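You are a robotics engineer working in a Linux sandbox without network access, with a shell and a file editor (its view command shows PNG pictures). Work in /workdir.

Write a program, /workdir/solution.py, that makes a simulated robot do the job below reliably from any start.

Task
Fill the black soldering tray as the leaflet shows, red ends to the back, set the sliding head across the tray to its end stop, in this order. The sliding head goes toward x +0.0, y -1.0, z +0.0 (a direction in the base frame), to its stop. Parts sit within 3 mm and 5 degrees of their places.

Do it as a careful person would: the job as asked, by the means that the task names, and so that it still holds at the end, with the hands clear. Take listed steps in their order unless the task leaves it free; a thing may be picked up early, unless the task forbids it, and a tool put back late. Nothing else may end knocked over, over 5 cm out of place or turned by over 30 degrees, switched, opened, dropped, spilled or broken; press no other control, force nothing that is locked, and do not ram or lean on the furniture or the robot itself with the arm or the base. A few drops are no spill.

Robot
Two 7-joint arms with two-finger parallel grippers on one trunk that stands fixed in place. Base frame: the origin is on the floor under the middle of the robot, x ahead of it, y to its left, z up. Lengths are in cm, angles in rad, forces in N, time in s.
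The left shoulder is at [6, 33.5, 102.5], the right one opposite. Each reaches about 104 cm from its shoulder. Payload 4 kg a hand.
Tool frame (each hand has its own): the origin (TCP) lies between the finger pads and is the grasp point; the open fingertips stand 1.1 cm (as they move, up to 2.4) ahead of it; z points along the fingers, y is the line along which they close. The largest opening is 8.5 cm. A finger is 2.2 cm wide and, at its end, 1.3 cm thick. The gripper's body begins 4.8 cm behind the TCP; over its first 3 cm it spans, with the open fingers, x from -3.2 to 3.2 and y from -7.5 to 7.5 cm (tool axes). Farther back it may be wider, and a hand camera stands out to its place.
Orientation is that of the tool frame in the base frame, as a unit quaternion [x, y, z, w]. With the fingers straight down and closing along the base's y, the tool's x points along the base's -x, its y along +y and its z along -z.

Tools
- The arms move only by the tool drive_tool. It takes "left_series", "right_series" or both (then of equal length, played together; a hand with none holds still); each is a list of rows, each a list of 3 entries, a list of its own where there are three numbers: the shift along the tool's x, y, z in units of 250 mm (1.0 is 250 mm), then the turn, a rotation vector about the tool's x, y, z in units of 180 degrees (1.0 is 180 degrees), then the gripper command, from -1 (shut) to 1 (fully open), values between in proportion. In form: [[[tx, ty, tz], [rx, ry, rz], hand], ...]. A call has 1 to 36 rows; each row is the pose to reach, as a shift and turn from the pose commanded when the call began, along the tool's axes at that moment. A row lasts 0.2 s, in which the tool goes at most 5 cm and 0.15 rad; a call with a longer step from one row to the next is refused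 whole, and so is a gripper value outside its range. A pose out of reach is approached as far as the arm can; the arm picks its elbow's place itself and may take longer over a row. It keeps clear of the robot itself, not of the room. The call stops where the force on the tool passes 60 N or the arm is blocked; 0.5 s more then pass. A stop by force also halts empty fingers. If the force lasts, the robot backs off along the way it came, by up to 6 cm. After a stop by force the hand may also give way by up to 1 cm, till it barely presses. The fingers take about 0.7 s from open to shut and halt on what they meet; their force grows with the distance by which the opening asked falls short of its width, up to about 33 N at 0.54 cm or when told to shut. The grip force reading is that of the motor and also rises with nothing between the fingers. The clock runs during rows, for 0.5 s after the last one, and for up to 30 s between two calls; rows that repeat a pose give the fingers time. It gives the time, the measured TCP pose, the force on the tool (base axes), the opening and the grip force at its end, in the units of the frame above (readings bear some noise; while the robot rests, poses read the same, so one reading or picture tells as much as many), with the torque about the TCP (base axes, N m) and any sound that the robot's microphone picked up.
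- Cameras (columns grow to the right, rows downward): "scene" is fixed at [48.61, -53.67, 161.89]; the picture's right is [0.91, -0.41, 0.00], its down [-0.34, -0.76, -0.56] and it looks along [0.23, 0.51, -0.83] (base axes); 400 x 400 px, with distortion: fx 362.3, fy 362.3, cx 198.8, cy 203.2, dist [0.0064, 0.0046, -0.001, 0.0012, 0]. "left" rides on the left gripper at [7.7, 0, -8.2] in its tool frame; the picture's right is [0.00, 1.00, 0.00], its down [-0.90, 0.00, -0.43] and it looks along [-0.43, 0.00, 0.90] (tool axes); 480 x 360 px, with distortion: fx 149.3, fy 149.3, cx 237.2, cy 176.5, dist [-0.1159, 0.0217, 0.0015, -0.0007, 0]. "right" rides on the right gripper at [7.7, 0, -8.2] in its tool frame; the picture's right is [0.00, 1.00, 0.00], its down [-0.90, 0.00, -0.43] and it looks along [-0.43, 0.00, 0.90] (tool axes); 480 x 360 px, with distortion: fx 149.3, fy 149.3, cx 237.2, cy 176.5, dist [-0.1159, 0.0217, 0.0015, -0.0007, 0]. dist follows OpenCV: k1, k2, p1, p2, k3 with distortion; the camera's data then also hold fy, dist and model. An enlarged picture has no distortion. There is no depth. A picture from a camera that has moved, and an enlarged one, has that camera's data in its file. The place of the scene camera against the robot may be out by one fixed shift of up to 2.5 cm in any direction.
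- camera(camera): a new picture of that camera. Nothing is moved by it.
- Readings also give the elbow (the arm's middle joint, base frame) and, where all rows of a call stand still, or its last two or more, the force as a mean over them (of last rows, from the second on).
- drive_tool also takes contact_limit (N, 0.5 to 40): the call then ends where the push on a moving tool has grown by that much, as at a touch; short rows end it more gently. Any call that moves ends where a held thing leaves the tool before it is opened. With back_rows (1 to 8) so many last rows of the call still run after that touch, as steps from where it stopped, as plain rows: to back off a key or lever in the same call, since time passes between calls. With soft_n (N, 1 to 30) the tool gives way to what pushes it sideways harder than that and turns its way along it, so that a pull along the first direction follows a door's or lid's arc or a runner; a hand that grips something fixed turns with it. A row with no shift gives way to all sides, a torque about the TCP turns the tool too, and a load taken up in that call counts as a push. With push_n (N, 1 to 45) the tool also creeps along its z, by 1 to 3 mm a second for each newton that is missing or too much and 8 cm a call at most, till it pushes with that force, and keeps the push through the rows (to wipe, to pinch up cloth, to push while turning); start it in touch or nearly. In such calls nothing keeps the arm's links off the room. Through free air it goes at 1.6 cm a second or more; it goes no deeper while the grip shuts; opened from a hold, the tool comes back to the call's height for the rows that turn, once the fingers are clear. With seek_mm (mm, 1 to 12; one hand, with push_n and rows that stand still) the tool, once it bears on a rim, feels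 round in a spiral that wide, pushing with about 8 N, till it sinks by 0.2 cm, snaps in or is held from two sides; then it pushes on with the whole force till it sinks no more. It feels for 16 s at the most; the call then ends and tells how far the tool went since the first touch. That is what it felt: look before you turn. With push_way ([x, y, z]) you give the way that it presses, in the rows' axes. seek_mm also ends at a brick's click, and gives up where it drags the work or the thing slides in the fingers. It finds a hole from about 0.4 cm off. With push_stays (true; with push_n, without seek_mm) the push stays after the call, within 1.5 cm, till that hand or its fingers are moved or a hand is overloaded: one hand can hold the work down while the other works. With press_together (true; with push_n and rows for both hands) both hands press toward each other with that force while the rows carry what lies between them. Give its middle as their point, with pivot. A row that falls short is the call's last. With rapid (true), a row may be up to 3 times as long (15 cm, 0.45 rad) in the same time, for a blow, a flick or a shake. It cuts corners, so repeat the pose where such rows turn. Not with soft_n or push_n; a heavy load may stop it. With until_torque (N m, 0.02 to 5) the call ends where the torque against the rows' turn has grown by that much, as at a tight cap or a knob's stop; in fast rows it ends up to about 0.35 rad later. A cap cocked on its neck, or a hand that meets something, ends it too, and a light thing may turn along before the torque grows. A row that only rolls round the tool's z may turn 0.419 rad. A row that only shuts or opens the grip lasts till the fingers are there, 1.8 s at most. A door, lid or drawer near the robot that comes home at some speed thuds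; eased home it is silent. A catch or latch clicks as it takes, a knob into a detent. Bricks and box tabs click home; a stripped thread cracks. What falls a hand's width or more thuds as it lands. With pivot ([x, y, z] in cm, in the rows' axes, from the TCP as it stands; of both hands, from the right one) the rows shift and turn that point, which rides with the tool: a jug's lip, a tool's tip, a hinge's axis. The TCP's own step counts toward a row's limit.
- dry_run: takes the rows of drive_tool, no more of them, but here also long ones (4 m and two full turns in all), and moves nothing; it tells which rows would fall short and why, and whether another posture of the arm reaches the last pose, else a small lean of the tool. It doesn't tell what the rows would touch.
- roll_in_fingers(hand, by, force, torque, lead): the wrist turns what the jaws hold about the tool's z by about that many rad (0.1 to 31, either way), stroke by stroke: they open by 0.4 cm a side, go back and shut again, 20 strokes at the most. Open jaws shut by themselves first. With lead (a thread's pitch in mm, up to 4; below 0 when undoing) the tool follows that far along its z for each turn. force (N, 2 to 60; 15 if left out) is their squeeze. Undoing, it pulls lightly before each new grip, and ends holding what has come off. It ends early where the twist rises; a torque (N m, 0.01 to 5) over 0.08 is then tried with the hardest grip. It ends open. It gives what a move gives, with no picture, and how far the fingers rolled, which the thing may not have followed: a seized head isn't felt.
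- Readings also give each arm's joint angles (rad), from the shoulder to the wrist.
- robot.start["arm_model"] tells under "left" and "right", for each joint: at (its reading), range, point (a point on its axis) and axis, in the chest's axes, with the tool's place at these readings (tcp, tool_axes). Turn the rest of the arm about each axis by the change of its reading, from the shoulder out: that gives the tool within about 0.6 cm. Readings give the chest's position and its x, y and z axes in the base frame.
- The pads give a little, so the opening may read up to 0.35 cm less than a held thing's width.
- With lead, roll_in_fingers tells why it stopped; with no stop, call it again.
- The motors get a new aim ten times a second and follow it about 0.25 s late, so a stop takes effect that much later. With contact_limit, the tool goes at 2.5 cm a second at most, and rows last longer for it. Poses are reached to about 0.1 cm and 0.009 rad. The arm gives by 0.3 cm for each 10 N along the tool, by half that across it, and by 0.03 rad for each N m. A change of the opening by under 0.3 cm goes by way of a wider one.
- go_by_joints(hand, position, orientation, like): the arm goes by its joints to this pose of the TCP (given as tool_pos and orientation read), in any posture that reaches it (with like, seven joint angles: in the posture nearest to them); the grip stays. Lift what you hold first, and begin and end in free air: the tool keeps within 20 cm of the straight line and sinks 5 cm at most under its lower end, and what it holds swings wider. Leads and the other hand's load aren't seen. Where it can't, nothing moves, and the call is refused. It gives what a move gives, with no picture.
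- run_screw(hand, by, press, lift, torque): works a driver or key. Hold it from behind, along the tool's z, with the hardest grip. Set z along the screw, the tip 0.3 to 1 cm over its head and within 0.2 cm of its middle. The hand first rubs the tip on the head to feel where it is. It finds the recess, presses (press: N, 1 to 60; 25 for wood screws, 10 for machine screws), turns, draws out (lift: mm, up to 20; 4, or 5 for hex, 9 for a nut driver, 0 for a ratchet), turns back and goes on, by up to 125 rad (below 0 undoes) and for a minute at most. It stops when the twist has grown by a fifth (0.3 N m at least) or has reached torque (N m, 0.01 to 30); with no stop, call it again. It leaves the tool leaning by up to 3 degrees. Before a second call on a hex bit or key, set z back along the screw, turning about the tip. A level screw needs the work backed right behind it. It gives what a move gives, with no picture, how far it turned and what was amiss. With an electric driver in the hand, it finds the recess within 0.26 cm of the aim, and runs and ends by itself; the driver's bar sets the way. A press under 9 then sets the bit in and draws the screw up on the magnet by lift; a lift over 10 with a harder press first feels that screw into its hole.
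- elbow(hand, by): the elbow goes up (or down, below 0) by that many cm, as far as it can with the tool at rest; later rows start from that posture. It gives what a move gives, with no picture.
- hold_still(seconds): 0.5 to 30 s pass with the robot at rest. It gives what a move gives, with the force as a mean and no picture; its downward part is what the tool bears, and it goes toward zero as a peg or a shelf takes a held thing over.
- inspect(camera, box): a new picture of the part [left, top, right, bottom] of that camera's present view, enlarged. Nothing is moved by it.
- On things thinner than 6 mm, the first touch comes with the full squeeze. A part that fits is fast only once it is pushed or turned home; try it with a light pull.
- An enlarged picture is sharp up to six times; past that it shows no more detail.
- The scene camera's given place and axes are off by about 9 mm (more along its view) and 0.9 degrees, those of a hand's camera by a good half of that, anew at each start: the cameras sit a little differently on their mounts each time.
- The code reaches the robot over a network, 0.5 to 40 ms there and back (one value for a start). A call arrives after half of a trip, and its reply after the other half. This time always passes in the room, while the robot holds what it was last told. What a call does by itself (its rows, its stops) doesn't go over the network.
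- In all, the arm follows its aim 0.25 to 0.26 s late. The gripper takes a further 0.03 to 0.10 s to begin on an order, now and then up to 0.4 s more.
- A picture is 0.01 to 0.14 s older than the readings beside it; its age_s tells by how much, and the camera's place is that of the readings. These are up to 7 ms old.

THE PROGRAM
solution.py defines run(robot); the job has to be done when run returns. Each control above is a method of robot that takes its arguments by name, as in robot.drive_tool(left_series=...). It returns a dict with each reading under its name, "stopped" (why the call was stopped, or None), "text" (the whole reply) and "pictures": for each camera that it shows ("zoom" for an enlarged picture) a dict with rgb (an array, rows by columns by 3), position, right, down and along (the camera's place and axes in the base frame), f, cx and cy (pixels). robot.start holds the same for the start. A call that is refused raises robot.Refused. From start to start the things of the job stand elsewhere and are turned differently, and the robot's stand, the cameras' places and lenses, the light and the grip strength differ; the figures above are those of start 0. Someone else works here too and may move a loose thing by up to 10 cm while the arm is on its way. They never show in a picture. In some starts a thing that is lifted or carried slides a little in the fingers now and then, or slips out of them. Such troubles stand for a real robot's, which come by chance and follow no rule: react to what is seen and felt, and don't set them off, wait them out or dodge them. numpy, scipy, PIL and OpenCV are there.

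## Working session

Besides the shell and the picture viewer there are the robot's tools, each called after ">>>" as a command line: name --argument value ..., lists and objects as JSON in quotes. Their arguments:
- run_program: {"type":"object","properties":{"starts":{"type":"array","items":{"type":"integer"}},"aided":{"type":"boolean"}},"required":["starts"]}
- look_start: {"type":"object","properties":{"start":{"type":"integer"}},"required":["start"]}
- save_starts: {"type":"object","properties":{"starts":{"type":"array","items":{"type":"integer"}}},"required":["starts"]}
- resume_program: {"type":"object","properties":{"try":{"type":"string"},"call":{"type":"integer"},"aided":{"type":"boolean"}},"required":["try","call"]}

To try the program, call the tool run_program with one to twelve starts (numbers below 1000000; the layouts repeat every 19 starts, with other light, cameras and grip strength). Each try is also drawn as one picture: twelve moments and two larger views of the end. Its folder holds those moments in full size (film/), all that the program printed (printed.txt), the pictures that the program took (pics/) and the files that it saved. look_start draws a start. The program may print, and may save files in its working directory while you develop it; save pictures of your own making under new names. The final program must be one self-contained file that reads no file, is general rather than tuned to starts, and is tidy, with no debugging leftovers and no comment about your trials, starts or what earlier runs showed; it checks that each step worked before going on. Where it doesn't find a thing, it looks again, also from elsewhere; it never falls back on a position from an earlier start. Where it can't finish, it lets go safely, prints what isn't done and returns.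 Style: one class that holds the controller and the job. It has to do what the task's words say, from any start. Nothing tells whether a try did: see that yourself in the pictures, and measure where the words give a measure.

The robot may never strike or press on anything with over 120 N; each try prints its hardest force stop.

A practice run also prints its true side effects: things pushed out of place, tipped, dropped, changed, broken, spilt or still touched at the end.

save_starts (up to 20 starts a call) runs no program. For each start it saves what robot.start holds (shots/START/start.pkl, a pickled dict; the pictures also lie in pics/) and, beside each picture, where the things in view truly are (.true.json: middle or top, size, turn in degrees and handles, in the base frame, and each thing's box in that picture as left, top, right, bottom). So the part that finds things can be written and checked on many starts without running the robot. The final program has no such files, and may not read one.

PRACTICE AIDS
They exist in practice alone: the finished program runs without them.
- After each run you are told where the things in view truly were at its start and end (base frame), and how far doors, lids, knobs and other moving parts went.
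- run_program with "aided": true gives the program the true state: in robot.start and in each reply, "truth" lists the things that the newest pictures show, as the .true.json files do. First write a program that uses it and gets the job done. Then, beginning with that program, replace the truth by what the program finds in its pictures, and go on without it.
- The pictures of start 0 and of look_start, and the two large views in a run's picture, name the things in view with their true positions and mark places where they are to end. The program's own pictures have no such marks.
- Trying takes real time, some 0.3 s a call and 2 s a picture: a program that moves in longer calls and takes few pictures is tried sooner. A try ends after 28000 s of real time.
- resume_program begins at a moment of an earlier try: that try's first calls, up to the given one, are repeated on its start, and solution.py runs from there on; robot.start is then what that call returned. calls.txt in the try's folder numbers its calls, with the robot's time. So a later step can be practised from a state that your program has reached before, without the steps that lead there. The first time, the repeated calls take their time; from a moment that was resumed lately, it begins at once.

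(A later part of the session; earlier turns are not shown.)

```bash
cd /workdir; ls; ls runs | tail -5; cat dev/lg.sh; wc -l dev/src/*.py; cat dev/build.sh; cat dev/t_full.py; cat dev/tail.py
```

```text
__pycache__
dev
pics
runs
shots
solution.py
start0
019_start1
019_start3
019_start6
020_start1
020_start6
#!/bin/bash
# lg.sh run-folder : notes only
grep -E '^#|truth|TEXT|REFUSED|NOT DONE|look' /workdir/runs/$1/log.txt | cut -c1-${2:-150}
   89 dev/src/a_geometry.py
  225 dev/src/b_models.py
  150 dev/src/c_vision.py
  244 dev/src/d_robot.py
  300 dev/src/e_job.py
 1008 total
#!/bin/bash
# build.sh [test file]: with a test file, appends the logging tail
cd /workdir
if [ -n "$1" ]; then cat dev/src/[a-y]_*.py dev/tail.py dev/$1 > solution.py; else cat dev/src/*.py > solution.py; fi
python3 -m py_compile solution.py && wc -l solution.py
def run(robot):
    j=Dev(Spy(robot))
    try: j.run()
    except Mishap as e: print('NOT DONE',e); log('NOT DONE',e)

import pickle as _pickle
_log=open('log.txt','w',buffering=1)
def log(*a): print(*a,file=_log)
np.set_printoptions(suppress=True,precision=3,linewidth=190)
class Spy:
    def __init__(s,robot):
        s.robot=robot; s.start=robot.start; s.Refused=robot.Refused; s.n=0; s.truth=None; s.t=0
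    def __getattr__(s,name):
        f=getattr(s.robot,name)
        def g(**k):
            try: r=f(**k)
            except s.Refused as e:
                log('REFUSED',name,e); raise
            s.n+=1; s.last=r; s.t=r.get('time',s.t)
            if r.get('truth') is not None: s.truth=r['truth']
            if name not in('inspect','camera'):
                h='left' if 'left_series' in k or k.get('hand')=='left' else 'right'
                o={a:b for a,b in k.items() if 'series' not in a and a not in('hand','position','orientation','like')}
                if h+'_tool_pos' in r:
                    log(f"  [{s.n}] t={r['time']:.1f} {name[:5]} {h[0]} n={len(k.get(h+'_series',[]))} p={r[h+'_tool_pos']} F={r[h+'_ft_force']} w={r[h+'_gripper_width']} g={r[h+'_grasp_force']} q={np.round(r[h+'_joint angles'],1).tolist()} {o or ''} {(r['stopped'] or '')[:100]}")
                t=r['text']
                extra=[l for l in t.split('\n') if not any(l.startswith(p) for p in ('time','left_','right_','chest','left joints allow','right joints allow','stops so far'))]
                if extra and any(x.strip() for x in extra) and 'changed by as much' not in t: log('     TEXT',' | '.join(extra)[:400])
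            return r
        return g
class Dev(TrayJob):
    k=0
    def note(s,*a): log('#',*[round(float(x),3) if isinstance(x,(float,np.floating)) else x for x in a])
    def look(s,point,radius):
        v=super().look(point,radius); s.k+=1; v.k=s.k; hand=s.hand
        pic=s.robot.last['pictures']['zoom']
        import sys
        who=sys._getframe(1).f_code.co_name; who2=sys._getframe(2).f_code.co_name
        _pickle.dump(dict(pic=pic,tool=v.tool,mount=s.mount[hand],opening=s.opening(),hand=hand,tray=s.tray,truth=s.robot.truth,who=who,who2=who2,point=point,filled=[x.filled for x in s.slots],hold=None if not s.held else (s.held.model.name,s.held.hold)),open(f'v{s.k:03d}.pkl','wb'))
        log(f'  [{s.robot.n}] look {s.k} {who} {hand} {np.round(point,1)} r={radius:.1f}')
        if s.robot.truth and who in('sight','look_at_slot','put_aside'):
            near=[t for t in s.robot.truth if 'yaw' in t and any(n in t['name'] for n in('solar','link','bar'))]
            if near:
                t=min(near,key=lambda t:norm(np.array(t['centre'])-point)); log('   truth',t['name'][-5:],t['centre'],t['yaw'],t['tilt'])
        return v
```

```bash
cd /workdir/dev/src; cat a_geometry.py b_models.py
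```

```text
"""Fill the soldering tray as the leaflet shows, then slide the head to its end stop.

Lengths are in cm, poses are 4x4 matrices, and a box is [x0, x1, y0, y1, z0, z1].
Things are measured by fitting models of their edges to the hand cameras' pictures.
"""
from functools import cache
from itertools import islice, product
from types import SimpleNamespace as Record

import cv2
import numpy as np
from numpy.linalg import inv, norm
from scipy.optimize import least_squares
from scipy.spatial.transform import Rotation


# ---------------------------------------------------------------- geometry

def frame(position=(0, 0, 0), turn=(0, 0, 0)):
    pose = np.eye(4)
    pose[:3, :3] = Rotation.from_rotvec(turn).as_matrix()
    pose[:3, 3] = position
    return pose


def twist(pose):
    """The shift and the rotation vector of a pose, as six numbers."""
    return np.r_[pose[:3, 3], Rotation.from_matrix(pose[:3, :3]).as_rotvec()]


def flat(position=(0, 0, 0), yaw=0.0):
    return frame(position, (0, 0, np.radians(yaw)))


def leaning(position, yaw, lean):
    """A tool pose whose fingers lean from straight down toward the camera's side."""
    return flat(position, yaw) @ frame(turn=(0, -np.radians(lean), 0)) @ frame(turn=(np.pi, 0, 0))


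def shifted(pose, shift):
    return frame(shift) @ pose


def carry(pose, points):
    return np.asarray(points, float) @ pose[:3, :3].T + pose[:3, 3]


def unit(vectors):
    return vectors / (norm(vectors, axis=-1, keepdims=True) + 1e-12)


def distance(a, b):
    return norm(a[:3, 3] - b[:3, 3])


def angle(a, b):
    return np.degrees(norm(twist(inv(a) @ b)[3:]))


def mirrored(boxes, axis):
    boxes = np.array(boxes, float)
    other = boxes.copy()
    other[:, [2 * axis, 2 * axis + 1]] = -boxes[:, [2 * axis + 1, 2 * axis]]
    return np.vstack([boxes, other])


def crosses(start, ends, boxes):
    """Which of the lines from one start to many ends pass through a box."""
    way = (ends - start)[:, None] + 1e-9
    a, b = (boxes[:, 0::2] - start) / way, (boxes[:, 1::2] - start) / way
    return (np.minimum(a, b).max(2).clip(min=0) < np.maximum(a, b).min(2).clip(max=1)).any(1)


def gap(points, boxes, horizon=3.0):
    """The least distance from points to boxes, below zero where one lies inside."""
    near = ((boxes[:, 0::2] < points.max(0) + horizon) & (boxes[:, 1::2] > points.min(0) - horizon)).all(1)
    if not near.any():
        return horizon
    out = np.maximum(boxes[near, 0::2] - points[:, None], points[:, None] - boxes[near, 1::2])
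    return min(horizon, (norm(out.clip(min=0), axis=2) + out.max(2).clip(max=0)).min())


def skin(box, step):
    """Points spread over the faces of a box."""
    axes = [np.linspace(a, b, max(1, int(np.ceil((b - a) / step))) + (b > a)) for a, b in zip(box[0::2], box[1::2])]
    points = np.array(list(product(*axes)))
    return points[(np.isclose(points, box[0::2]) | np.isclose(points, box[1::2])).any(1)]


# ---------------------------------------------------------------- the gripper

HANDS = ("left", "right")
SIDE = {"left": 1, "right": -1}
SHOULDER, WRIST, REACH = np.array([6, 33.5, 102.5]), 30.95, 72.9
FULL_OPENING = 8.5
MOUNT = frame((7.7, 0, -8.2), (0, -np.arctan2(.43, .9), 0)) @ flat(yaw=90)


def fingertip(opening):
    """How far the fingertips stand ahead of the TCP."""
    return np.sqrt(33.05 - (opening / 2 - .57) ** 2) - 3.3


def gripper_boxes(opening):
    """Pads, finger links and palm in the tool's frame."""
    y, z = opening / 2, fingertip(opening)
    half = [(-1.1, 1.1, y, y + .8, z - 3.75, z), (-.8, .8, y, y + 1.3, z - 3.75, z - .45),
            (-1.6, 1.6, y, y + 1.5, z - 5.2, z - 3.6), (-.7, .7, y, y + 3.2, z - 5.9, z - 3),
            (-1.95, 1.95, .6 * y, y + 1.4, -7, z - 5.2), (-.7, .7, y, max(5, y + 3.25), -9.3, -3.3),
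            (-2, 2, 0, 2.5, -6.5, -4.8), (-2.6, 2.6, 0, 4.2, -10, -6.5)]
    return mirrored(half, 1)


@cache
def gripper_skin(opening):
    """Points on the hand, its fittings and the wrist, in the tool's frame."""
    turns = np.arange(24) * np.pi / 12
    rings = [np.c_[r * np.cos(turns), r * np.sin(turns), z + 0 * turns]
             for z, r in [(-7.8, 3.2)] + [(z, 3.85 if z > -23 else 4.7) for z in np.arange(-10, -37, -1.5)]]
    fittings = [(6.5, 9.8, -1.4, 1.4, -11.7, -8.2), (3.8, 6.5, -.6, .6, -12.6, -10.4),
                (3.5, 8, -4.6, 4.6, -16.6, -14.2), (-5.4, -3, -1.5, 1.5, -12, -8.2)]
    return np.vstack(rings + [skin(box, .6 if box[5] > 0 else 1.2) for box in [*gripper_boxes(opening), *fittings]])


def stretch(hand, tool):
    """The distance from the shoulder to the wrist."""
    return norm(carry(tool, (0, 0, -WRIST)) - SHOULDER * (1, SIDE[hand], 1))


def attitude(hand, tool):
    """A tool's lean, as a level rotation vector, and its yaw, counted the way that this wrist can turn."""
    lean = np.cross((0, 0, -1), tool[:3, 2])
    lean = unit(lean) * np.arctan2(norm(lean), -tool[2, 2])
    ahead = frame(turn=-lean)[:3, :3] @ tool[:3, 0]
    middle = -SIDE[hand] * np.radians(50)
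    yaw = (np.arctan2(ahead[1], ahead[0]) - middle + np.pi) % (2 * np.pi) - np.pi + middle
    return np.r_[lean[:2], yaw]


def reaches(hand, tool):
    return stretch(hand, tool) < REACH and -195 < SIDE[hand] * np.degrees(attitude(hand, tool)[2]) < 100


def between(hand, start, goal, step=3.0):
    """Tool poses along a straight way that starts and ends gently; the step is their mean spacing."""
    a, b = (np.r_[pose[:3, 3], attitude(hand, pose)] for pose in (start, goal))
    count = int(max(norm((b - a)[:3]) / step, (norm((b - a)[3:5]) + abs(b[5] - a[5])) / .09)) + 1
    shares = np.arange(1, count + 1) / count
    stations = a + (b - a) * (shares ** 2 * (3 - 2 * shares))[:, None]
    return [frame(s[:3], (s[3], s[4], 0)) @ leaning((0, 0, 0), np.degrees(s[5]), 0) for s in stations]


def grasps(body, depths, yaws, rolls=(0,), slides=(0,)):
    """Ways to pinch a box, with the fingertips down to some depth; the tool poses are in the box's frame."""
    corners, face, ways = skin(body, np.inf), skin((-1.1, 1.1, 0, 0, -2.4, 0), .1), []
    for yaw, roll, lean in product(yaws, rolls, range(-50, 51, 5)):
        turn = flat(yaw=yaw) @ frame(turn=(np.radians(roll), 0, 0)) @ leaning((0, 0, 0), 0, lean)
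        axis = turn[:3, 1]
        width, span = 2 * body[2 * abs(axis[:2]).argmax() + 1], np.ptp(corners @ axis)
        opening = round(span + (.7 if roll else 1.2), 1)
        pad = carry(turn, face + (0, 0, fingertip(span)))
        for depth, slide in product(depths, slides):
            rise = depth - pad[:, 2].min() + max(0, abs(axis[2]) * (opening / 2 + .8) - .2)
            pads = [pad + side * axis * width / 2 + (0, 0, rise) for side in (1, -1)]
            touching = [(pad[:, 2] > body[4]) & (pad[:, 2] < body[5]) for pad in pads]
            if max(pad[:, 2].min() for pad in pads) < body[5] - .25:
                x, y, _ = np.mean([pad[touch].mean(0) for pad, touch in zip(pads, touching)], 0) - slide * turn[:3, 0]
                bite = min(-face[touch, 2].mean() for touch in touching) + .1
                cost = .8 / bite + abs(lean - 10) / 30 + abs(roll) / 4 + abs((yaw + 45) % 90 - 45) / 10 + 3 * abs(slide)
                ways.append(Record(tool=shifted(turn, (-x, -y, rise)), width=width, opening=opening, bite=bite, cost=cost))
    return sorted(ways, key=lambda way: way.cost)


def crowding(room):
    """What it costs to grasp with so little room."""
    return 8 * max(0, .9 - room) + 12 * max(0, -room)


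def pinched(hold):
    """A part's pose in the tool's frame once the pads have squared and centred it."""
    axis = hold[:3, abs(hold[1, :3]).argmax()]
    swing = np.cross(axis, (0, np.sign(axis[1]), 0))
    return frame(hold[:3, 3] * (1, 0, 1), unit(swing) * np.arcsin(norm(swing))) @ frame(turn=twist(hold)[3:])


# ---------------------------------------------------------------- edge models
# An edge sample is [point, tangent, face normal, colour, outline]. The colour (weights of log RGB)
# is stronger on the tangent's left. An outline counts only where it is seen against the background.

LIGHT, DARK = (1 / 3, 1 / 3, 1 / 3), (-1 / 3, -1 / 3, -1 / 3)
RED, GREEN, BLUE, COPPER, GOLD = (1, -1, 0), (-.5, 1, -.5), (-1, 0, 1), (1, 0, -1), (0, 1, 0)


def segment(a, b, normal, colour, step, outline=False):
    a, b = np.array(a, float), np.array(b, float)
    count = max(1, round(norm(b - a) / step))
    return np.array([[*(a + (b - a) * (k + .5) / count), *unit(b - a), *normal, *colour, outline] for k in range(count)])


def polygon(corners, colour, step, outline=False):
    following = np.roll(corners, -1, 0)
    normal = unit(np.cross(corners, following).sum(0))
    return np.vstack([segment(a, b, normal, colour, step, outline) for a, b in zip(corners, following)])


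def rectangle(x0, x1, y0, y1, z, colour, step, outline=False):
    return polygon([(x0, y0, z), (x1, y0, z), (x1, y1, z), (x0, y1, z)], colour, step, outline)


def circle(centre, radius, colour, count=12, outline=False):
    turns = np.arange(count) * 2 * np.pi / count
    ring = np.c_[np.cos(turns), np.sin(turns), 0 * turns] * radius / np.cos(np.pi / count)
    return polygon(centre + ring, colour, np.inf, outline)


def silhouette(boxes, colour, step):
    """The outlines of all faces of some boxes."""
    faces = []
    for box, axis, side in product(boxes, range(3), (0, 1)):
        ring = [(side, 0, 0), (side, 1, 0), (side, 1, 1), (side, 0, 1)][::1 if side else -1]
        corners = [[box[2 * k + end] for k, end in enumerate(np.roll(corner, axis))] for corner in ring]
        faces.append(polygon(corners, colour, step, True))
    return np.vstack(faces)


def shape(edges, boxes=(), key=None, **more):
    return Record(edges=np.vstack(edges), boxes=np.reshape(boxes, (-1, 6)), key=key, **more)


def pads_model(opening):
    """The outlines of the finger pads as the hand's camera sees them, about the point between the fingertips."""
    edges = []
    for side in (1, -1):
        inner, outer = side * opening / 2, side * (opening / 2 + .65)
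        lines = [((.55, inner, 0), (-.55, inner, 0)), ((-1.1, inner, -.6), (-1.1, inner, -3)),
                 ((1, outer - side * .1, -.23), (1, inner + side * .1, -.23)), ((1.1, outer, -1.1), (1.1, outer, -.6))]
        edges += [segment(*line[::side], (.7, 0, -.7), DARK, .08) for line in lines]
    return shape(edges)


# ---------------------------------------------------------------- the machine and its parts
# The tray's frame has its origin in the tray's middle, level with the tops of the fences.
# A part has a coloured patch by which it is noticed, and a key feature that tells it from look-alikes.

COLUMNS, ROWS, POSTS = (9.3, 3.1, -3.1, -9.3), (3.16, -3.16), (13.1, -13.1)
BENCH, PLATE, FLOOR = -2.38, -1.93, -1.28


def tilts(*angles):
    """Level, and then tilted to every side by some angles."""
    ways = [(np.cos(a), np.sin(a), 0) for a in np.arange(8) * np.pi / 4]
    return [[frame()]] + [[frame(turn=np.radians(tilt) * np.array(way)) for way in ways] for tilt in angles]


def tray_model():
    quarter = [(0, .2, 0, 1.86), (0, 1.2, 1.86, 2.26), (5.12, 6.52, 1.86, 2.26), (6.12, 6.52, 0, 1.86)]
    column = mirrored(mirrored([(*piece, -1.5, 0) for piece in quarter], 0), 1)
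    fences = np.vstack([column + (0, 0, y, y, 0, 0) for y in COLUMNS])
    rim = mirrored(mirrored([(6.9, 7.39, 0, 14.98, -2, -.36), (0, 7.39, 14.5, 14.98, -2, -.36)], 0), 1)
    pins = [box for y in COLUMNS for box in ((-.2, .2, y - .7, y + .7, 0, .85), (-.18, .18, y - .18, y + .18, 0, 1.65))]
    posts = [(x - .3, x + .3, y - .3, y + .3, -.2, 1.65) for x, y in product(ROWS, POSTS)]
    edges = [rectangle(*box[:4], 0, LIGHT, .35, True) for box in fences]
    edges += [circle((x, y, -.245), .595, LIGHT) for x, y in product(ROWS, POSTS)]
    border = [rectangle(-7.39, 7.39, -14.98, 14.98, -.36, DARK, .8, True)]
    border += [rectangle(6.9, 7.39, y - 1.88, y + 1.88, -.36, RED, .6) for y in COLUMNS]
    return shape(edges + border, np.vstack([fences, rim, pins, posts]), border=shape(border))


def panel_model():
    """A solar panel, with its red end toward +x."""
    bounds = np.array([-2.9, 2.9, -1.8, 1.8, -.15, .15])
    band, cell = rectangle(2.11, 2.88, -1.79, 1.79, .16, RED, .3), rectangle(-2.01, 2.1, -1.59, 1.59, .16, BLUE, .4)
    tabs = [rectangle(x - .24, x + .24, -.66, .66, .16, GOLD, .17) for x in (2.5, -2.5)]
    return shape([band, cell, *tabs], bounds, name="panel", bounds=bounds, turns=(0,), key=shape([band]),
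                 patch=Record(hues=(-15, 13), lengths=(2.4, 4.6), width=.3, centre=(2.5, 0, .15), yaws=(90, -90)),
                 grasps=grasps(bounds, (-.8, -.45, -.13), (0, 180, 90, -90), slides=(0, .7, -.7)),
                 rests=tilts(15, 30), usual=(-14, 8))


def link_model():
    """A copper link: a bridge on two feet, with its channel along x."""
    sides = mirrored([(-.69, .69, .28, .415, -.69, .62), (-.69, .69, .28, .935, -.69, -.6)], 1)
    boxes, hole = np.vstack([(-.69, .69, -.415, .415, .55, .62), sides]), circle((0, 0, .68), .268, DARK, 16)
    return shape([silhouette(boxes, COPPER, .15), hole], boxes, name="link", turns=(0, 180), key=shape([hole]),
                 bounds=np.array([-.7, .7, -.95, .95, -.7, .7]),
                 patch=Record(hues=(12, 45), lengths=(1.1, 3.4), width=.85, centre=(0, 0, 0), yaws=range(0, 180, 12)),
                 grasps=grasps((-.7, .7, -.42, .42, -.7, .7), (-.45,), [a + b for a in range(0, 360, 90) for b in range(-30, 31, 10)],
                               (0, 10, -10, 17, -17, 24, -24)),
                 rests=tilts(20), usual=(5, 33))


def bar_model():
    """A green hold-down bar, lying along x, with a hole near each end."""
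    bounds = np.array([-14.1, 14.1, -.7, .7, -.6, .6])
    holes = [circle((x, 0, .6), .37, DARK, 20) for x in POSTS]
    return shape([silhouette([bounds * (1, 1, .96, .96, 1, 1)], GREEN, .4), *holes], bounds, name="bar", bounds=bounds, turns=(0, 180),
                 key=shape(holes), patch=Record(hues=(115, 165), lengths=(20, 33), width=.8, centre=(0, 0, .3), yaws=(0,)),
                 grasps=grasps(bounds, (-.4,), (0, 180)), rests=tilts(), usual=(0, -32))


TRAY, PANEL, LINK, BAR = tray_model(), panel_model(), link_model(), bar_model()

# The rail with its stops, the sliding head at the start of its way, and the leaflet's corner behind them.
RAIL = np.array([(10, 13, -24, 27.5, -2.1, 3.6), (10.2, 12.8, -24, -21.6, 3, 5.1), (10.2, 12.8, 25.6, 26.9, 3, 5.1)])
SPOOL = [(10.05 - 2.55 * np.cos(a), 10.05 + 2.55 * np.cos(a), 21.4, 24.6, 8.6, 11.2 + 2.55 * np.sin(a + .2))
         for a in np.arange(8) * .2]
HEAD = np.array([(9.2, 13.7, 20.5, 25.5, 1.3, 4.7), (10.1, 12.8, 21.7, 24.3, 4.7, 8.6), (0, 12.8, 21.7, 24.3, 7, 8.6),
                 (9.5, 10.7, 21.1, 24.9, 7.4, 11.9), (-1.8, 7.1, 21.2, 24.8, 7.1, 11.7), (-1.5, 4.5, 20, 25.5, 1.6, 9),
                 (-1.5, 1.5, 21.5, 24.5, 11.5, 17.7), *SPOOL])
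MACHINE = np.vstack([RAIL, HEAD, (21, 60, -26, 14, -2, 25)])
FIXTURES = np.vstack([MACHINE, TRAY.boxes])
GROUND = np.array([(-90, 90, -90, 90, -9, BENCH), (-8, 13.5, -26, 26, -9, PLATE), (-7.4, 7.4, -15, 15, -9, FLOOR)])
# What a travelling hand keeps clear of: the machine, and whatever lies on the bench or in the tray.
CLUTTER = np.vstack([MACHINE, (-21, 60, -90, 90, -9, -.9), (-7.4, 7.4, -15, 15, -2, 1.7)])
```

```bash
cd /workdir/dev/src; cat c_vision.py
```

```text
# ---------------------------------------------------------------- pictures

def pixels(view, points):
    seen = carry(view.world, points)
    return view.centre + view.focus * seen[..., :2] / seen[..., 2:].clip(min=.1)


def on_level(view, spots, height):
    """Where the lines of sight through some pixels meet a level plane."""
    rays = np.c_[(np.atleast_2d(spots) - view.centre) / view.focus, np.ones(len(np.atleast_2d(spots)))]
    rays = rays @ view.world[:3, :3]
    return view.eye + rays * (height - view.eye[2]) / rays[:, 2:].clip(max=-1e-3)


def shades(view, spots):
    """The log colours at some rows of pixels."""
    spots = spots.astype(np.float32)
    return cv2.remap(view.image, spots[..., 0], spots[..., 1], cv2.INTER_LINEAR, borderMode=cv2.BORDER_REPLICATE)


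def in_sight(view, points, screens=()):
    spots = pixels(view, points)
    seen = ((spots > 3) & (spots < np.array(view.image.shape[1::-1]) - 4)).all(1)
    for pose, boxes in [*view.screens, *screens]:
        seen &= ~crosses(carry(inv(pose), view.eye), carry(inv(pose), points), boxes)
    return seen


def shown_edges(view, model, pose, screens=()):
    """The edge samples of a model that a view should show, and their normals in the picture."""
    eye, edges = carry(inv(pose), view.eye), model.edges
    edges = edges[((eye - edges[:, :3]) * edges[:, 6:9]).sum(1) > 0]
    edges = edges[in_sight(view, carry(pose, edges[:, :3]), screens)]
    points, tangents, normals = edges[:, :3], edges[:, 3:6], edges[:, 6:9]
    beside = points + .02 * np.cross(tangents, normals)
    inner = (edges[:, 12] > 0) & crosses(eye, 2 * beside - eye, model.boxes)
    edges = edges[~inner & ~crosses(eye, points + .02 * normals, model.boxes)]
    along = unit(pixels(view, carry(pose, edges[:, :3] + .01 * edges[:, 3:6])) - pixels(view, carry(pose, edges[:, :3])))
    return edges, np.c_[-along[:, 1], along[:, 0]]


def scale(view, points):
    """Pixels per cm at some points."""
    return view.focus / np.median(carry(view.world, points)[:, 2])


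def sweep(view, model, poses, reach, step, screens=()):
    """The best of some poses, each tried with level shifts, and its score."""
    steps = np.arange(-round(reach / step), round(reach / step) + 1) * step
    shifts = np.array(list(product(steps, steps, [0])))
    best = (poses[0], -1)
    for pose in poses:
        edges, normals = shown_edges(view, model, pose, screens)
        if len(edges) < 8:
            continue
        points = carry(pose, edges[:, :3])
        spots = pixels(view, points[:, None] + shifts)
        across = normals[:, None] * max(1, .7 * step * scale(view, points))
        contrast = (shades(view, spots - across) - shades(view, spots + across)) @ edges[:, 9:12, None]
        scores = np.tanh(contrast[..., 0] / .4).mean(0)
        if scores.max() > best[1]:
            best = (shifted(pose, shifts[scores.argmax()]), scores.max())
    return best


def find_edges(view, model, pose, reach, screens):
    """Where the picture shows each edge sample, searched along its normal."""
    edges, normals = shown_edges(view, model, pose, screens)
    if len(edges) == 0:
        return Record(view=view, points=edges[:, :3], spots=normals, normals=normals, count=0, slack=1)
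    points = carry(pose, edges[:, :3])
    spots, density = pixels(view, points), scale(view, points)
    reach = max(2, reach * density)
    offsets = np.arange(-reach - 2, reach + 2.25, .5)
    lines = spots[:, None] + offsets[:, None] * normals[:, None]
    along = 1.5 * normals[:, None, ::-1] * (1, -1)
    profile = sum(shades(view, lines + k * along) for k in (-1, 0, 1)) / 3
    rows, offsets = np.arange(len(edges)), offsets[2:-2]
    contrast = ((profile[:, :-4] - profile[:, 4:]) @ edges[:, 9:12, None])[..., 0]
    chosen = (contrast * np.exp(-.5 * (offsets / reach) ** 2) * (abs(offsets) <= reach)).argmax(1)

    # Blur shifts an edge of the log picture toward its dark side, so it is placed by the plain values.
    slope = np.exp(profile[:, :-4]) - np.exp(profile[:, 4:])
    slope = (slope @ unit(slope[rows, chosen])[..., None])[..., 0]
    peak = (slope * (abs(offsets - offsets[chosen, None]) <= 1.5)).argmax(1).clip(1, len(offsets) - 2)
    before, top, after = (slope[rows, peak + k] for k in (-1, 0, 1))
    found = (contrast[rows, chosen] > .06) & (top >= before) & (top >= after)
    offset = offsets[peak] + .5 * ((before - after) / (2 * (before - 2 * top + after) - 1e-9)).clip(-1, 1)
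    return Record(view=view, points=edges[found, :3], spots=(spots + offset[:, None] * normals)[found],
                  normals=normals[found], count=len(edges), slack=max(1, .035 * density))


def fit(views, model, pose, spread, reaches=(.4, .25, .12, .06), screens=()):
    """Fit a model to the edges in some views; gives its pose and the share of its edges that were found.

    The spread tells how far (cm, rad) each of its six freedoms is likely to be from the given pose.
    """
    first, stiffness = pose, 1 / np.array(spread, float) ** 2
    for reach in reaches:
        finds = [find_edges(view, model, pose, reach, screens) for view in views]
        if sum(len(find.points) for find in finds) < 8:
            return first, 0.0

        def misses(at):
            return np.concatenate([((pixels(f.view, carry(at, f.points)) - f.spots) * f.normals).sum(1) / f.slack
                                   for f in finds])

        for _ in range(4):
            miss = misses(pose)
            slopes = np.stack([(misses(pose @ frame(e[:3], e[3:])) - miss) / 1e-4 for e in 1e-4 * np.eye(6)], 1)
            weights = 1 / (1 + (miss / max(.5, 1.5 * np.median(abs(miss)))) ** 2)
            step = -np.linalg.solve(slopes.T @ (slopes * weights[:, None]) + np.diag(stiffness),
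                                    slopes.T @ (weights * miss) + stiffness * twist(inv(first) @ pose))
            pose = pose @ frame(step[:3], step[3:])
    return pose, (abs(miss) < 1).sum() / sum(find.count for find in finds)


def patches(view, patch, height):
    """The middles and directions of the spots in a view that have a certain colour and size."""
    low, high = patch.hues
    coloured = ((2. * view.hsv[..., 0] - low) % 360 <= high - low) & (view.hsv[..., 1] > 50) & (view.hsv[..., 2] > 40)
    count, labels, sizes, _ = cv2.connectedComponentsWithStats(coloured.astype(np.uint8))
    for label in np.flatnonzero(sizes[1:, cv2.CC_STAT_AREA] > 30) + 1:
        points = on_level(view, np.argwhere(labels == label)[:, ::-1], height)
        middle, sides, yaw = cv2.minAreaRect(points[:, :2].astype(np.float32))
        if patch.lengths[0] < max(sides) < patch.lengths[1] and min(sides) > patch.width:
            yield np.r_[middle, height], yaw + 90 * (sides[1] > sides[0])


def locate(view, model, guesses, reach, spread, screens=()):
    """The pose near one of some guesses that suits a view best, and how well it does."""
    pose, _ = sweep(view, model, guesses, reach, .1, screens)
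    pose, quality = fit([view], model, pose, spread, (.3, .2, .12, .06), screens)
    keyed = model.key is None or fit([view], model.key, pose, (.02, .02, .02, .01, .01, .01), (.06,), screens)[1] > .5
    return pose, quality if keyed else quality / 2


def identify(view, model, place, yaw):
    """The pose of the part whose coloured patch is seen at some place, and how well it suits the view."""
    places = [on_level(view, pixels(view, place), place[2] + rise)[0] for rise in (-1.2, 0, 1.2)]
    best = (None, -1)
    for rests in model.rests:
        guesses = [flat(place, yaw + turn) @ rest @ frame(np.negative(model.patch.centre))
                   for place, turn, rest in product(places, model.patch.yaws, rests)]
        best = max(best, locate(view, model, guesses, .4, (.5, .5, 1, .1, .1, .2)), key=lambda find: find[1])
        if best[1] > .85:
            break
    return best
```

```bash
cd /workdir/dev/src; cat d_robot.py
```

```text
# ---------------------------------------------------------------- the job

class Mishap(Exception):
    """A step did not go as planned."""


class TrayJob:
    POSTURE = [0.3, 0.5, -0.1, 1.4, 0.0, 1.1, -0.3]
    ABOVE, HOVER = (0, 0, 4.2), (0, 0, 3.4)
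    SPOTS = [(-14, 8), (-14, 28), (-14, -10), (0, 35), (17, 27), (0, -32), (0, 8), (0, -8), (-14, -30),
             (14, 40), (14, -36), (-6, 46), (-4, -44)]

    def __init__(self, robot):
        self.robot = robot
        self.state = robot.start
        self.lens = {hand: robot.start["pictures"][hand] for hand in HANDS}
        self.mount = {hand: MOUNT for hand in HANDS}
        self.tool = {hand: self.reading(hand) for hand in HANDS}
        self.averaged = {hand: 1 for hand in HANDS}
        self.asked = {hand: FULL_OPENING for hand in HANDS}
        self.hand = "left"
        self.tray = self.held = self.sought = None
        self.loose, self.vacated, self.failed = [], [], []
        self.slots = [Record(model=model, pose=pose, filled=False) for model, pose in
                      [(PANEL, flat((ROWS[0], y, -.32))) for y in COLUMNS]
                      + [(PANEL, flat((ROWS[1], y, -.32))) for y in COLUMNS[::-1]]
                      + [(LINK, flat((0, y, .53), 90)) for y in COLUMNS]
                      + [(BAR, flat((x, 0, .43), 90)) for x in ROWS]]

    # ------------------------------------------------------------ plain moves of the working hand

    def reading(self, hand):
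        return frame(self.state[f"{hand}_tool_pos"], Rotation.from_quat(self.state[f"{hand}_orientation"]).as_rotvec())

    def here(self):
        return self.tool[self.hand]

    def opening(self):
        return float(np.clip(self.state[f"{self.hand}_gripper_width"], 0, FULL_OPENING))

    def arrive(self, aim):
        """Take in a move's result. The arm is steadier than its readings, so they only nudge the known pose."""
        hand, reading = self.hand, self.reading(self.hand)
        arrived = not self.state["stopped"] and distance(reading, aim) < .7 and angle(reading, aim) < 3
        self.averaged[hand] = min(self.averaged[hand] + 1, 15) if arrived else 1
        nudge = twist(inv(aim) @ reading) / self.averaged[hand]
        self.tool[hand] = aim @ frame(nudge[:3], nudge[3:])
        if self.held and self.opening() < self.held.width - .55:
            self.held = None
            raise Mishap("a part slipped out of the fingers")
        return arrived

    def command(self, control, **arguments):
        try:
            return getattr(self.robot, control)(**arguments)
        except self.robot.Refused as refusal:
            raise Mishap(f"the robot refused a call ({refusal})") from refusal

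    def drive(self, poses, **options):
        """Drive through some poses, one row each; tells whether the tool got to the last."""
        grip = 2 * self.asked[self.hand] / FULL_OPENING - 1
        for first in range(0, len(poses), 36):
            batch = poses[first:first + 36]
            steps = [twist(inv(self.here()) @ pose) for pose in batch]
            rows = [[(step[:3] / 25).tolist(), (step[3:] / np.pi).tolist(), grip] for step in steps]
            self.state = self.command("drive_tool", **{f"{self.hand}_series": rows}, **options)
            if not self.arrive(batch[-1]):
                return False
        return True

    def move(self, goal):
        return self.drive(between(self.hand, self.here(), goal) + [goal])

    def feel(self, legs, force, wobble=0.0):
        """Creep along some legs, each a goal and a step, until something is touched; gives the distance left.

        The arm follows its rows most exactly in the soft mode, here set so stiff that it does not give way.
        """
        poses = [self.here()]
        for goal, step in legs:
            start = poses[-1]
            way = twist(inv(start) @ goal)
            count = int(max(norm(way[:3]) / step, norm(way[3:]) / .05)) + 1
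            poses += [start @ frame(way[:3] * k / count, way[3:] * k / count) for k in range(1, count + 1)]
        for k in range(2, count):
            poses[-k] = shifted(poses[-k], wobble * np.array([np.cos(k), np.sin(k), 0]))
        self.drive(poses[1:], contact_limit=force, soft_n=30)
        return float((self.here() - goal)[:3, 3] @ unit((start - goal)[:3, 3]))

    def set_opening(self, opening):
        self.asked[self.hand] = opening
        self.drive([self.here()])

    def home_pose(self):
        return leaning((46, 35 * SIDE[self.hand], 105), 0, 10)

    def untwist(self):
        """Bring the arm into the posture from which it works."""
        goal = self.home_pose()
        self.state = self.command("go_by_joints", hand=self.hand, position=goal[:3, 3].tolist(), like=self.POSTURE,
                                  orientation=Rotation.from_matrix(goal[:3, :3]).as_quat().tolist())
        self.arrive(goal)

    def use(self, hand):
        """Make a hand the working one, once the other is out of the way."""
        if hand != self.hand:
            self.travel(self.home_pose())
            self.hand = hand

    # ------------------------------------------------------------ travelling

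    def room(self, tool, boxes, opening=None):
        """How far the hand, with what it holds, stays from some boxes in the tray's frame."""
        points = gripper_skin(round(opening or max(self.opening(), self.asked[self.hand]), 1))
        if self.held and not opening:
            points = np.vstack([points, carry(self.held.hold, skin(self.held.model.bounds, 1))])
        return gap(carry(inv(self.tray) @ tool, points), boxes)

    def is_free(self, start, goal, margin):
        longest = max(REACH, stretch(self.hand, start), stretch(self.hand, goal)) + .01
        return all(stretch(self.hand, pose) < longest and self.room(pose, CLUTTER) > margin
                   for pose in between(self.hand, start, goal, 1.5))

    def detours(self, pose):
        """Places to which the hand can withdraw from a pose in a straight line."""
        side = SIDE[self.hand]
        shifts = [(0, 0, 0), (0, 0, 4), (0, 0, 9), (-3, 0, 16), (-5, 0, 24), (-13, 0, 3), (-20, 0, 6), (0, 8 * side, 3)]
        places = [shifted(pose, shift) for shift in shifts] + [pose @ frame((0, 0, -back)) for back in (8, 16, 24)]
        margin = min(1.0, self.room(pose, CLUTTER) - .15)
        return [place for place in places if stretch(self.hand, place) < REACH + .3 and self.is_free(pose, place, margin)]

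    def travel(self, goal):
        """Go to a pose by the shortest way found that keeps clear of the machine."""
        start = self.here()
        stations = [start, goal]
        if not self.is_free(start, goal, 1.0):
            ways = sorted(product(self.detours(start), self.detours(goal)),
                          key=lambda way: norm(np.diff([pose[:3, 3] * (1, 1, 2) for pose in (start, *way, goal)], axis=0), axis=1).sum())
            way = next((way for way in ways if self.is_free(*way, 1.0)), None)
            if way is None:
                raise Mishap("there is no clear way for the hand")
            stations = [start, *way, goal]
        poses = [pose for a, b in zip(stations, stations[1:]) for pose in between(self.hand, a, b)]
        if not self.drive(poses + [goal]):
            raise Mishap("the arm did not get through")

    # ------------------------------------------------------------ looking

    def look(self, point, radius):
        """An enlarged picture of the surroundings of a point."""
        lens, tool = self.lens[self.hand], self.here()
        world = inv(tool @ self.mount[self.hand])
        x, y, depth = carry(world, point)
        off = np.array([x, y]) / depth
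        squeeze = 1 + lens["dist"][0] * (off @ off) + lens["dist"][1] * (off @ off) ** 2
        size = np.array(lens["rgb"].shape[1::-1])
        half = size / size[1] * np.clip(lens["f"] * np.arctan(radius / depth), 27, size[1] / 2 - 1)
        middle = np.clip((lens["cx"], lens["cy"]) + lens["f"] * off * squeeze, half, size - half)
        box = [int(side) for side in (*(middle - half), *(middle + half))]
        picture = self.command("inspect", camera=self.hand, box=box)["pictures"]["zoom"]
        rgb = cv2.GaussianBlur(picture["rgb"].astype(np.float32), (0, 0), .7)
        screens = [(tool, gripper_boxes(self.opening()))] + ([] if self.tray is None else [(self.tray, MACHINE)])
        return Record(image=np.log(rgb + 20), hsv=cv2.cvtColor(rgb.astype(np.uint8), cv2.COLOR_RGB2HSV),
                      focus=picture["f"], centre=np.array([picture["cx"], picture["cy"]]), world=world,
                      eye=inv(world)[:3, 3], tool=tool, screens=screens)

    def viewpoints(self, point, away):
        """Tool poses from which the camera sees a point from so far away, the steepest views first."""
        sight = carry(MOUNT, away * unit(np.array([0, -.12, 1])))
        for lean, yaw in product((20, 30, 40, 50), (0, -30, 30, -60, 60, -90)):
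            pose = leaning((0, 0, 0), yaw * SIDE[self.hand], lean)
            pose[:3, 3] = point - carry(pose, sight)
            eye, aim = carry(inv(self.tray), [(pose @ MOUNT)[:3, 3], point])
            if (stretch(self.hand, pose) < REACH - .8 and self.room(pose, CLUTTER) > 1.5
                    and not crosses(eye, aim[None], MACHINE + np.tile((-.8, .8), 3))[0]):
                yield pose

    def find_fingertips(self):
        """The pose of the point between the open fingertips, in the camera's frame."""
        best = Record(quality=0)
        for x, y in ((62, 38), (56, 44), (66, 30), (58, 22)):
            self.move(leaning((x, y * SIDE[self.hand], 104), 0, 28))
            model, tips = pads_model(self.opening()), self.here() @ frame((0, 0, fingertip(self.opening())))
            view = self.look(carry(tips, (0, 0, -.7)), 5.5)
            view.screens = []
            tips, _ = sweep(view, model, [tips @ frame((0, 0, z)) for z in np.arange(-2, 2.1, .2)], 1.5, .1)
            tips, quality = fit([view], model, tips, (1, 1, 1, .003, .003, .03), (.25, .12, .06))
            self.note("pads", quality, twist(inv(view.tool) @ tips))
            if quality > best.quality:
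                best = Record(quality=quality, pose=view.world @ tips)
            if quality > .8:
                break
        if best.quality < .5:
            raise Mishap("the camera does not show the fingers")
        return best.pose

    def find_tray(self):
        """Search the bench for the tray, from one place after another."""
        for x, y in ((52, 8), (52, -5), (58, 25), (45, 12)):
            self.move(leaning((x, y * SIDE[self.hand], 104), 0, 25))
            guess = flat((x + 18, 0, 76))
            view = self.look(guess[:3, 3], 35)
            pose, _ = sweep(view, TRAY.border, [guess @ flat(yaw=yaw) for yaw in range(-15, 16, 5)], 22, .6)
            pose, quality = fit([view], TRAY.border, pose, (3, 3, 3, .005, .005, .1), (1.5, 1, .5, .3))
            self.note("tray", quality, twist(pose))
            if quality > .55:
                return pose
        raise Mishap("the tray is not to be found")

    def calibrate(self):
        """Work out how the camera sits on the hand, and where the tray stands, from views of fingers and tray."""
        side, sightings = SIDE[self.hand], []
        tips, tips_on_tool = self.find_fingertips(), np.array([0, 0, fingertip(self.opening())])
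        first = self.mount[self.hand] = shifted(MOUNT, tips_on_tool - (MOUNT @ tips)[:3, 3])
        if self.tray is None:
            self.tray = self.find_tray()
        for place, yaw, lean in (((-6, 3, 11), 0, 20), ((-1, 2, 11), -90, 22), ((-6, 2, 11), -170, 5),
                                 ((-8, 6, 9), -30, 30), ((-5, 4, 10), 45, 12)):
            self.travel(leaning(carry(self.tray, np.multiply(place, (1, side, 1))), yaw * side, lean))
            view = self.look(self.tray[:3, 3], 15)
            pose, _ = sweep(view, TRAY, [shifted(self.tray, (0, 0, z)) for z in (0, -.4, .4, -.8, .8)], 1.6, .2)
            pose, quality = fit([view], TRAY, pose, (1, 1, 1, .01, .01, .03), (.3, .2, .12, .06))
            self.note("sighting", quality, twist(pose))
            if quality > .5:
                sightings.append((view.tool, view.world @ pose))
            if len(sightings) == 4:
                break
        if len(sightings) < 3:
            raise Mishap("the tray is not seen well enough")

        def unpack(x):
            return first @ frame(x[:3], x[3:6]), flat(x[6:9], x[9])

        def misses(x):
            mount, tray = unpack(x)
            seen = [twist(inv(tray) @ tool @ mount @ pose) * (1, 1, 1, 15, 15, 30) for tool, pose in sightings]
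            fingers = twist(mount @ tips)
            return np.concatenate([*seen, 3 * (fingers[:3] - tips_on_tool), [fingers[3:] @ (-18, 0, 24)]])

        result = least_squares(misses, np.r_[np.zeros(6), self.tray[:3, 3], 0], loss="soft_l1", f_scale=.1)
        self.mount[self.hand], self.tray = unpack(result.x)
        self.note("calib", self.hand, result.x, np.sqrt((result.fun[:-4].reshape(-1, 6) ** 2).mean(0)), len(sightings), result.fun[-4:])
```

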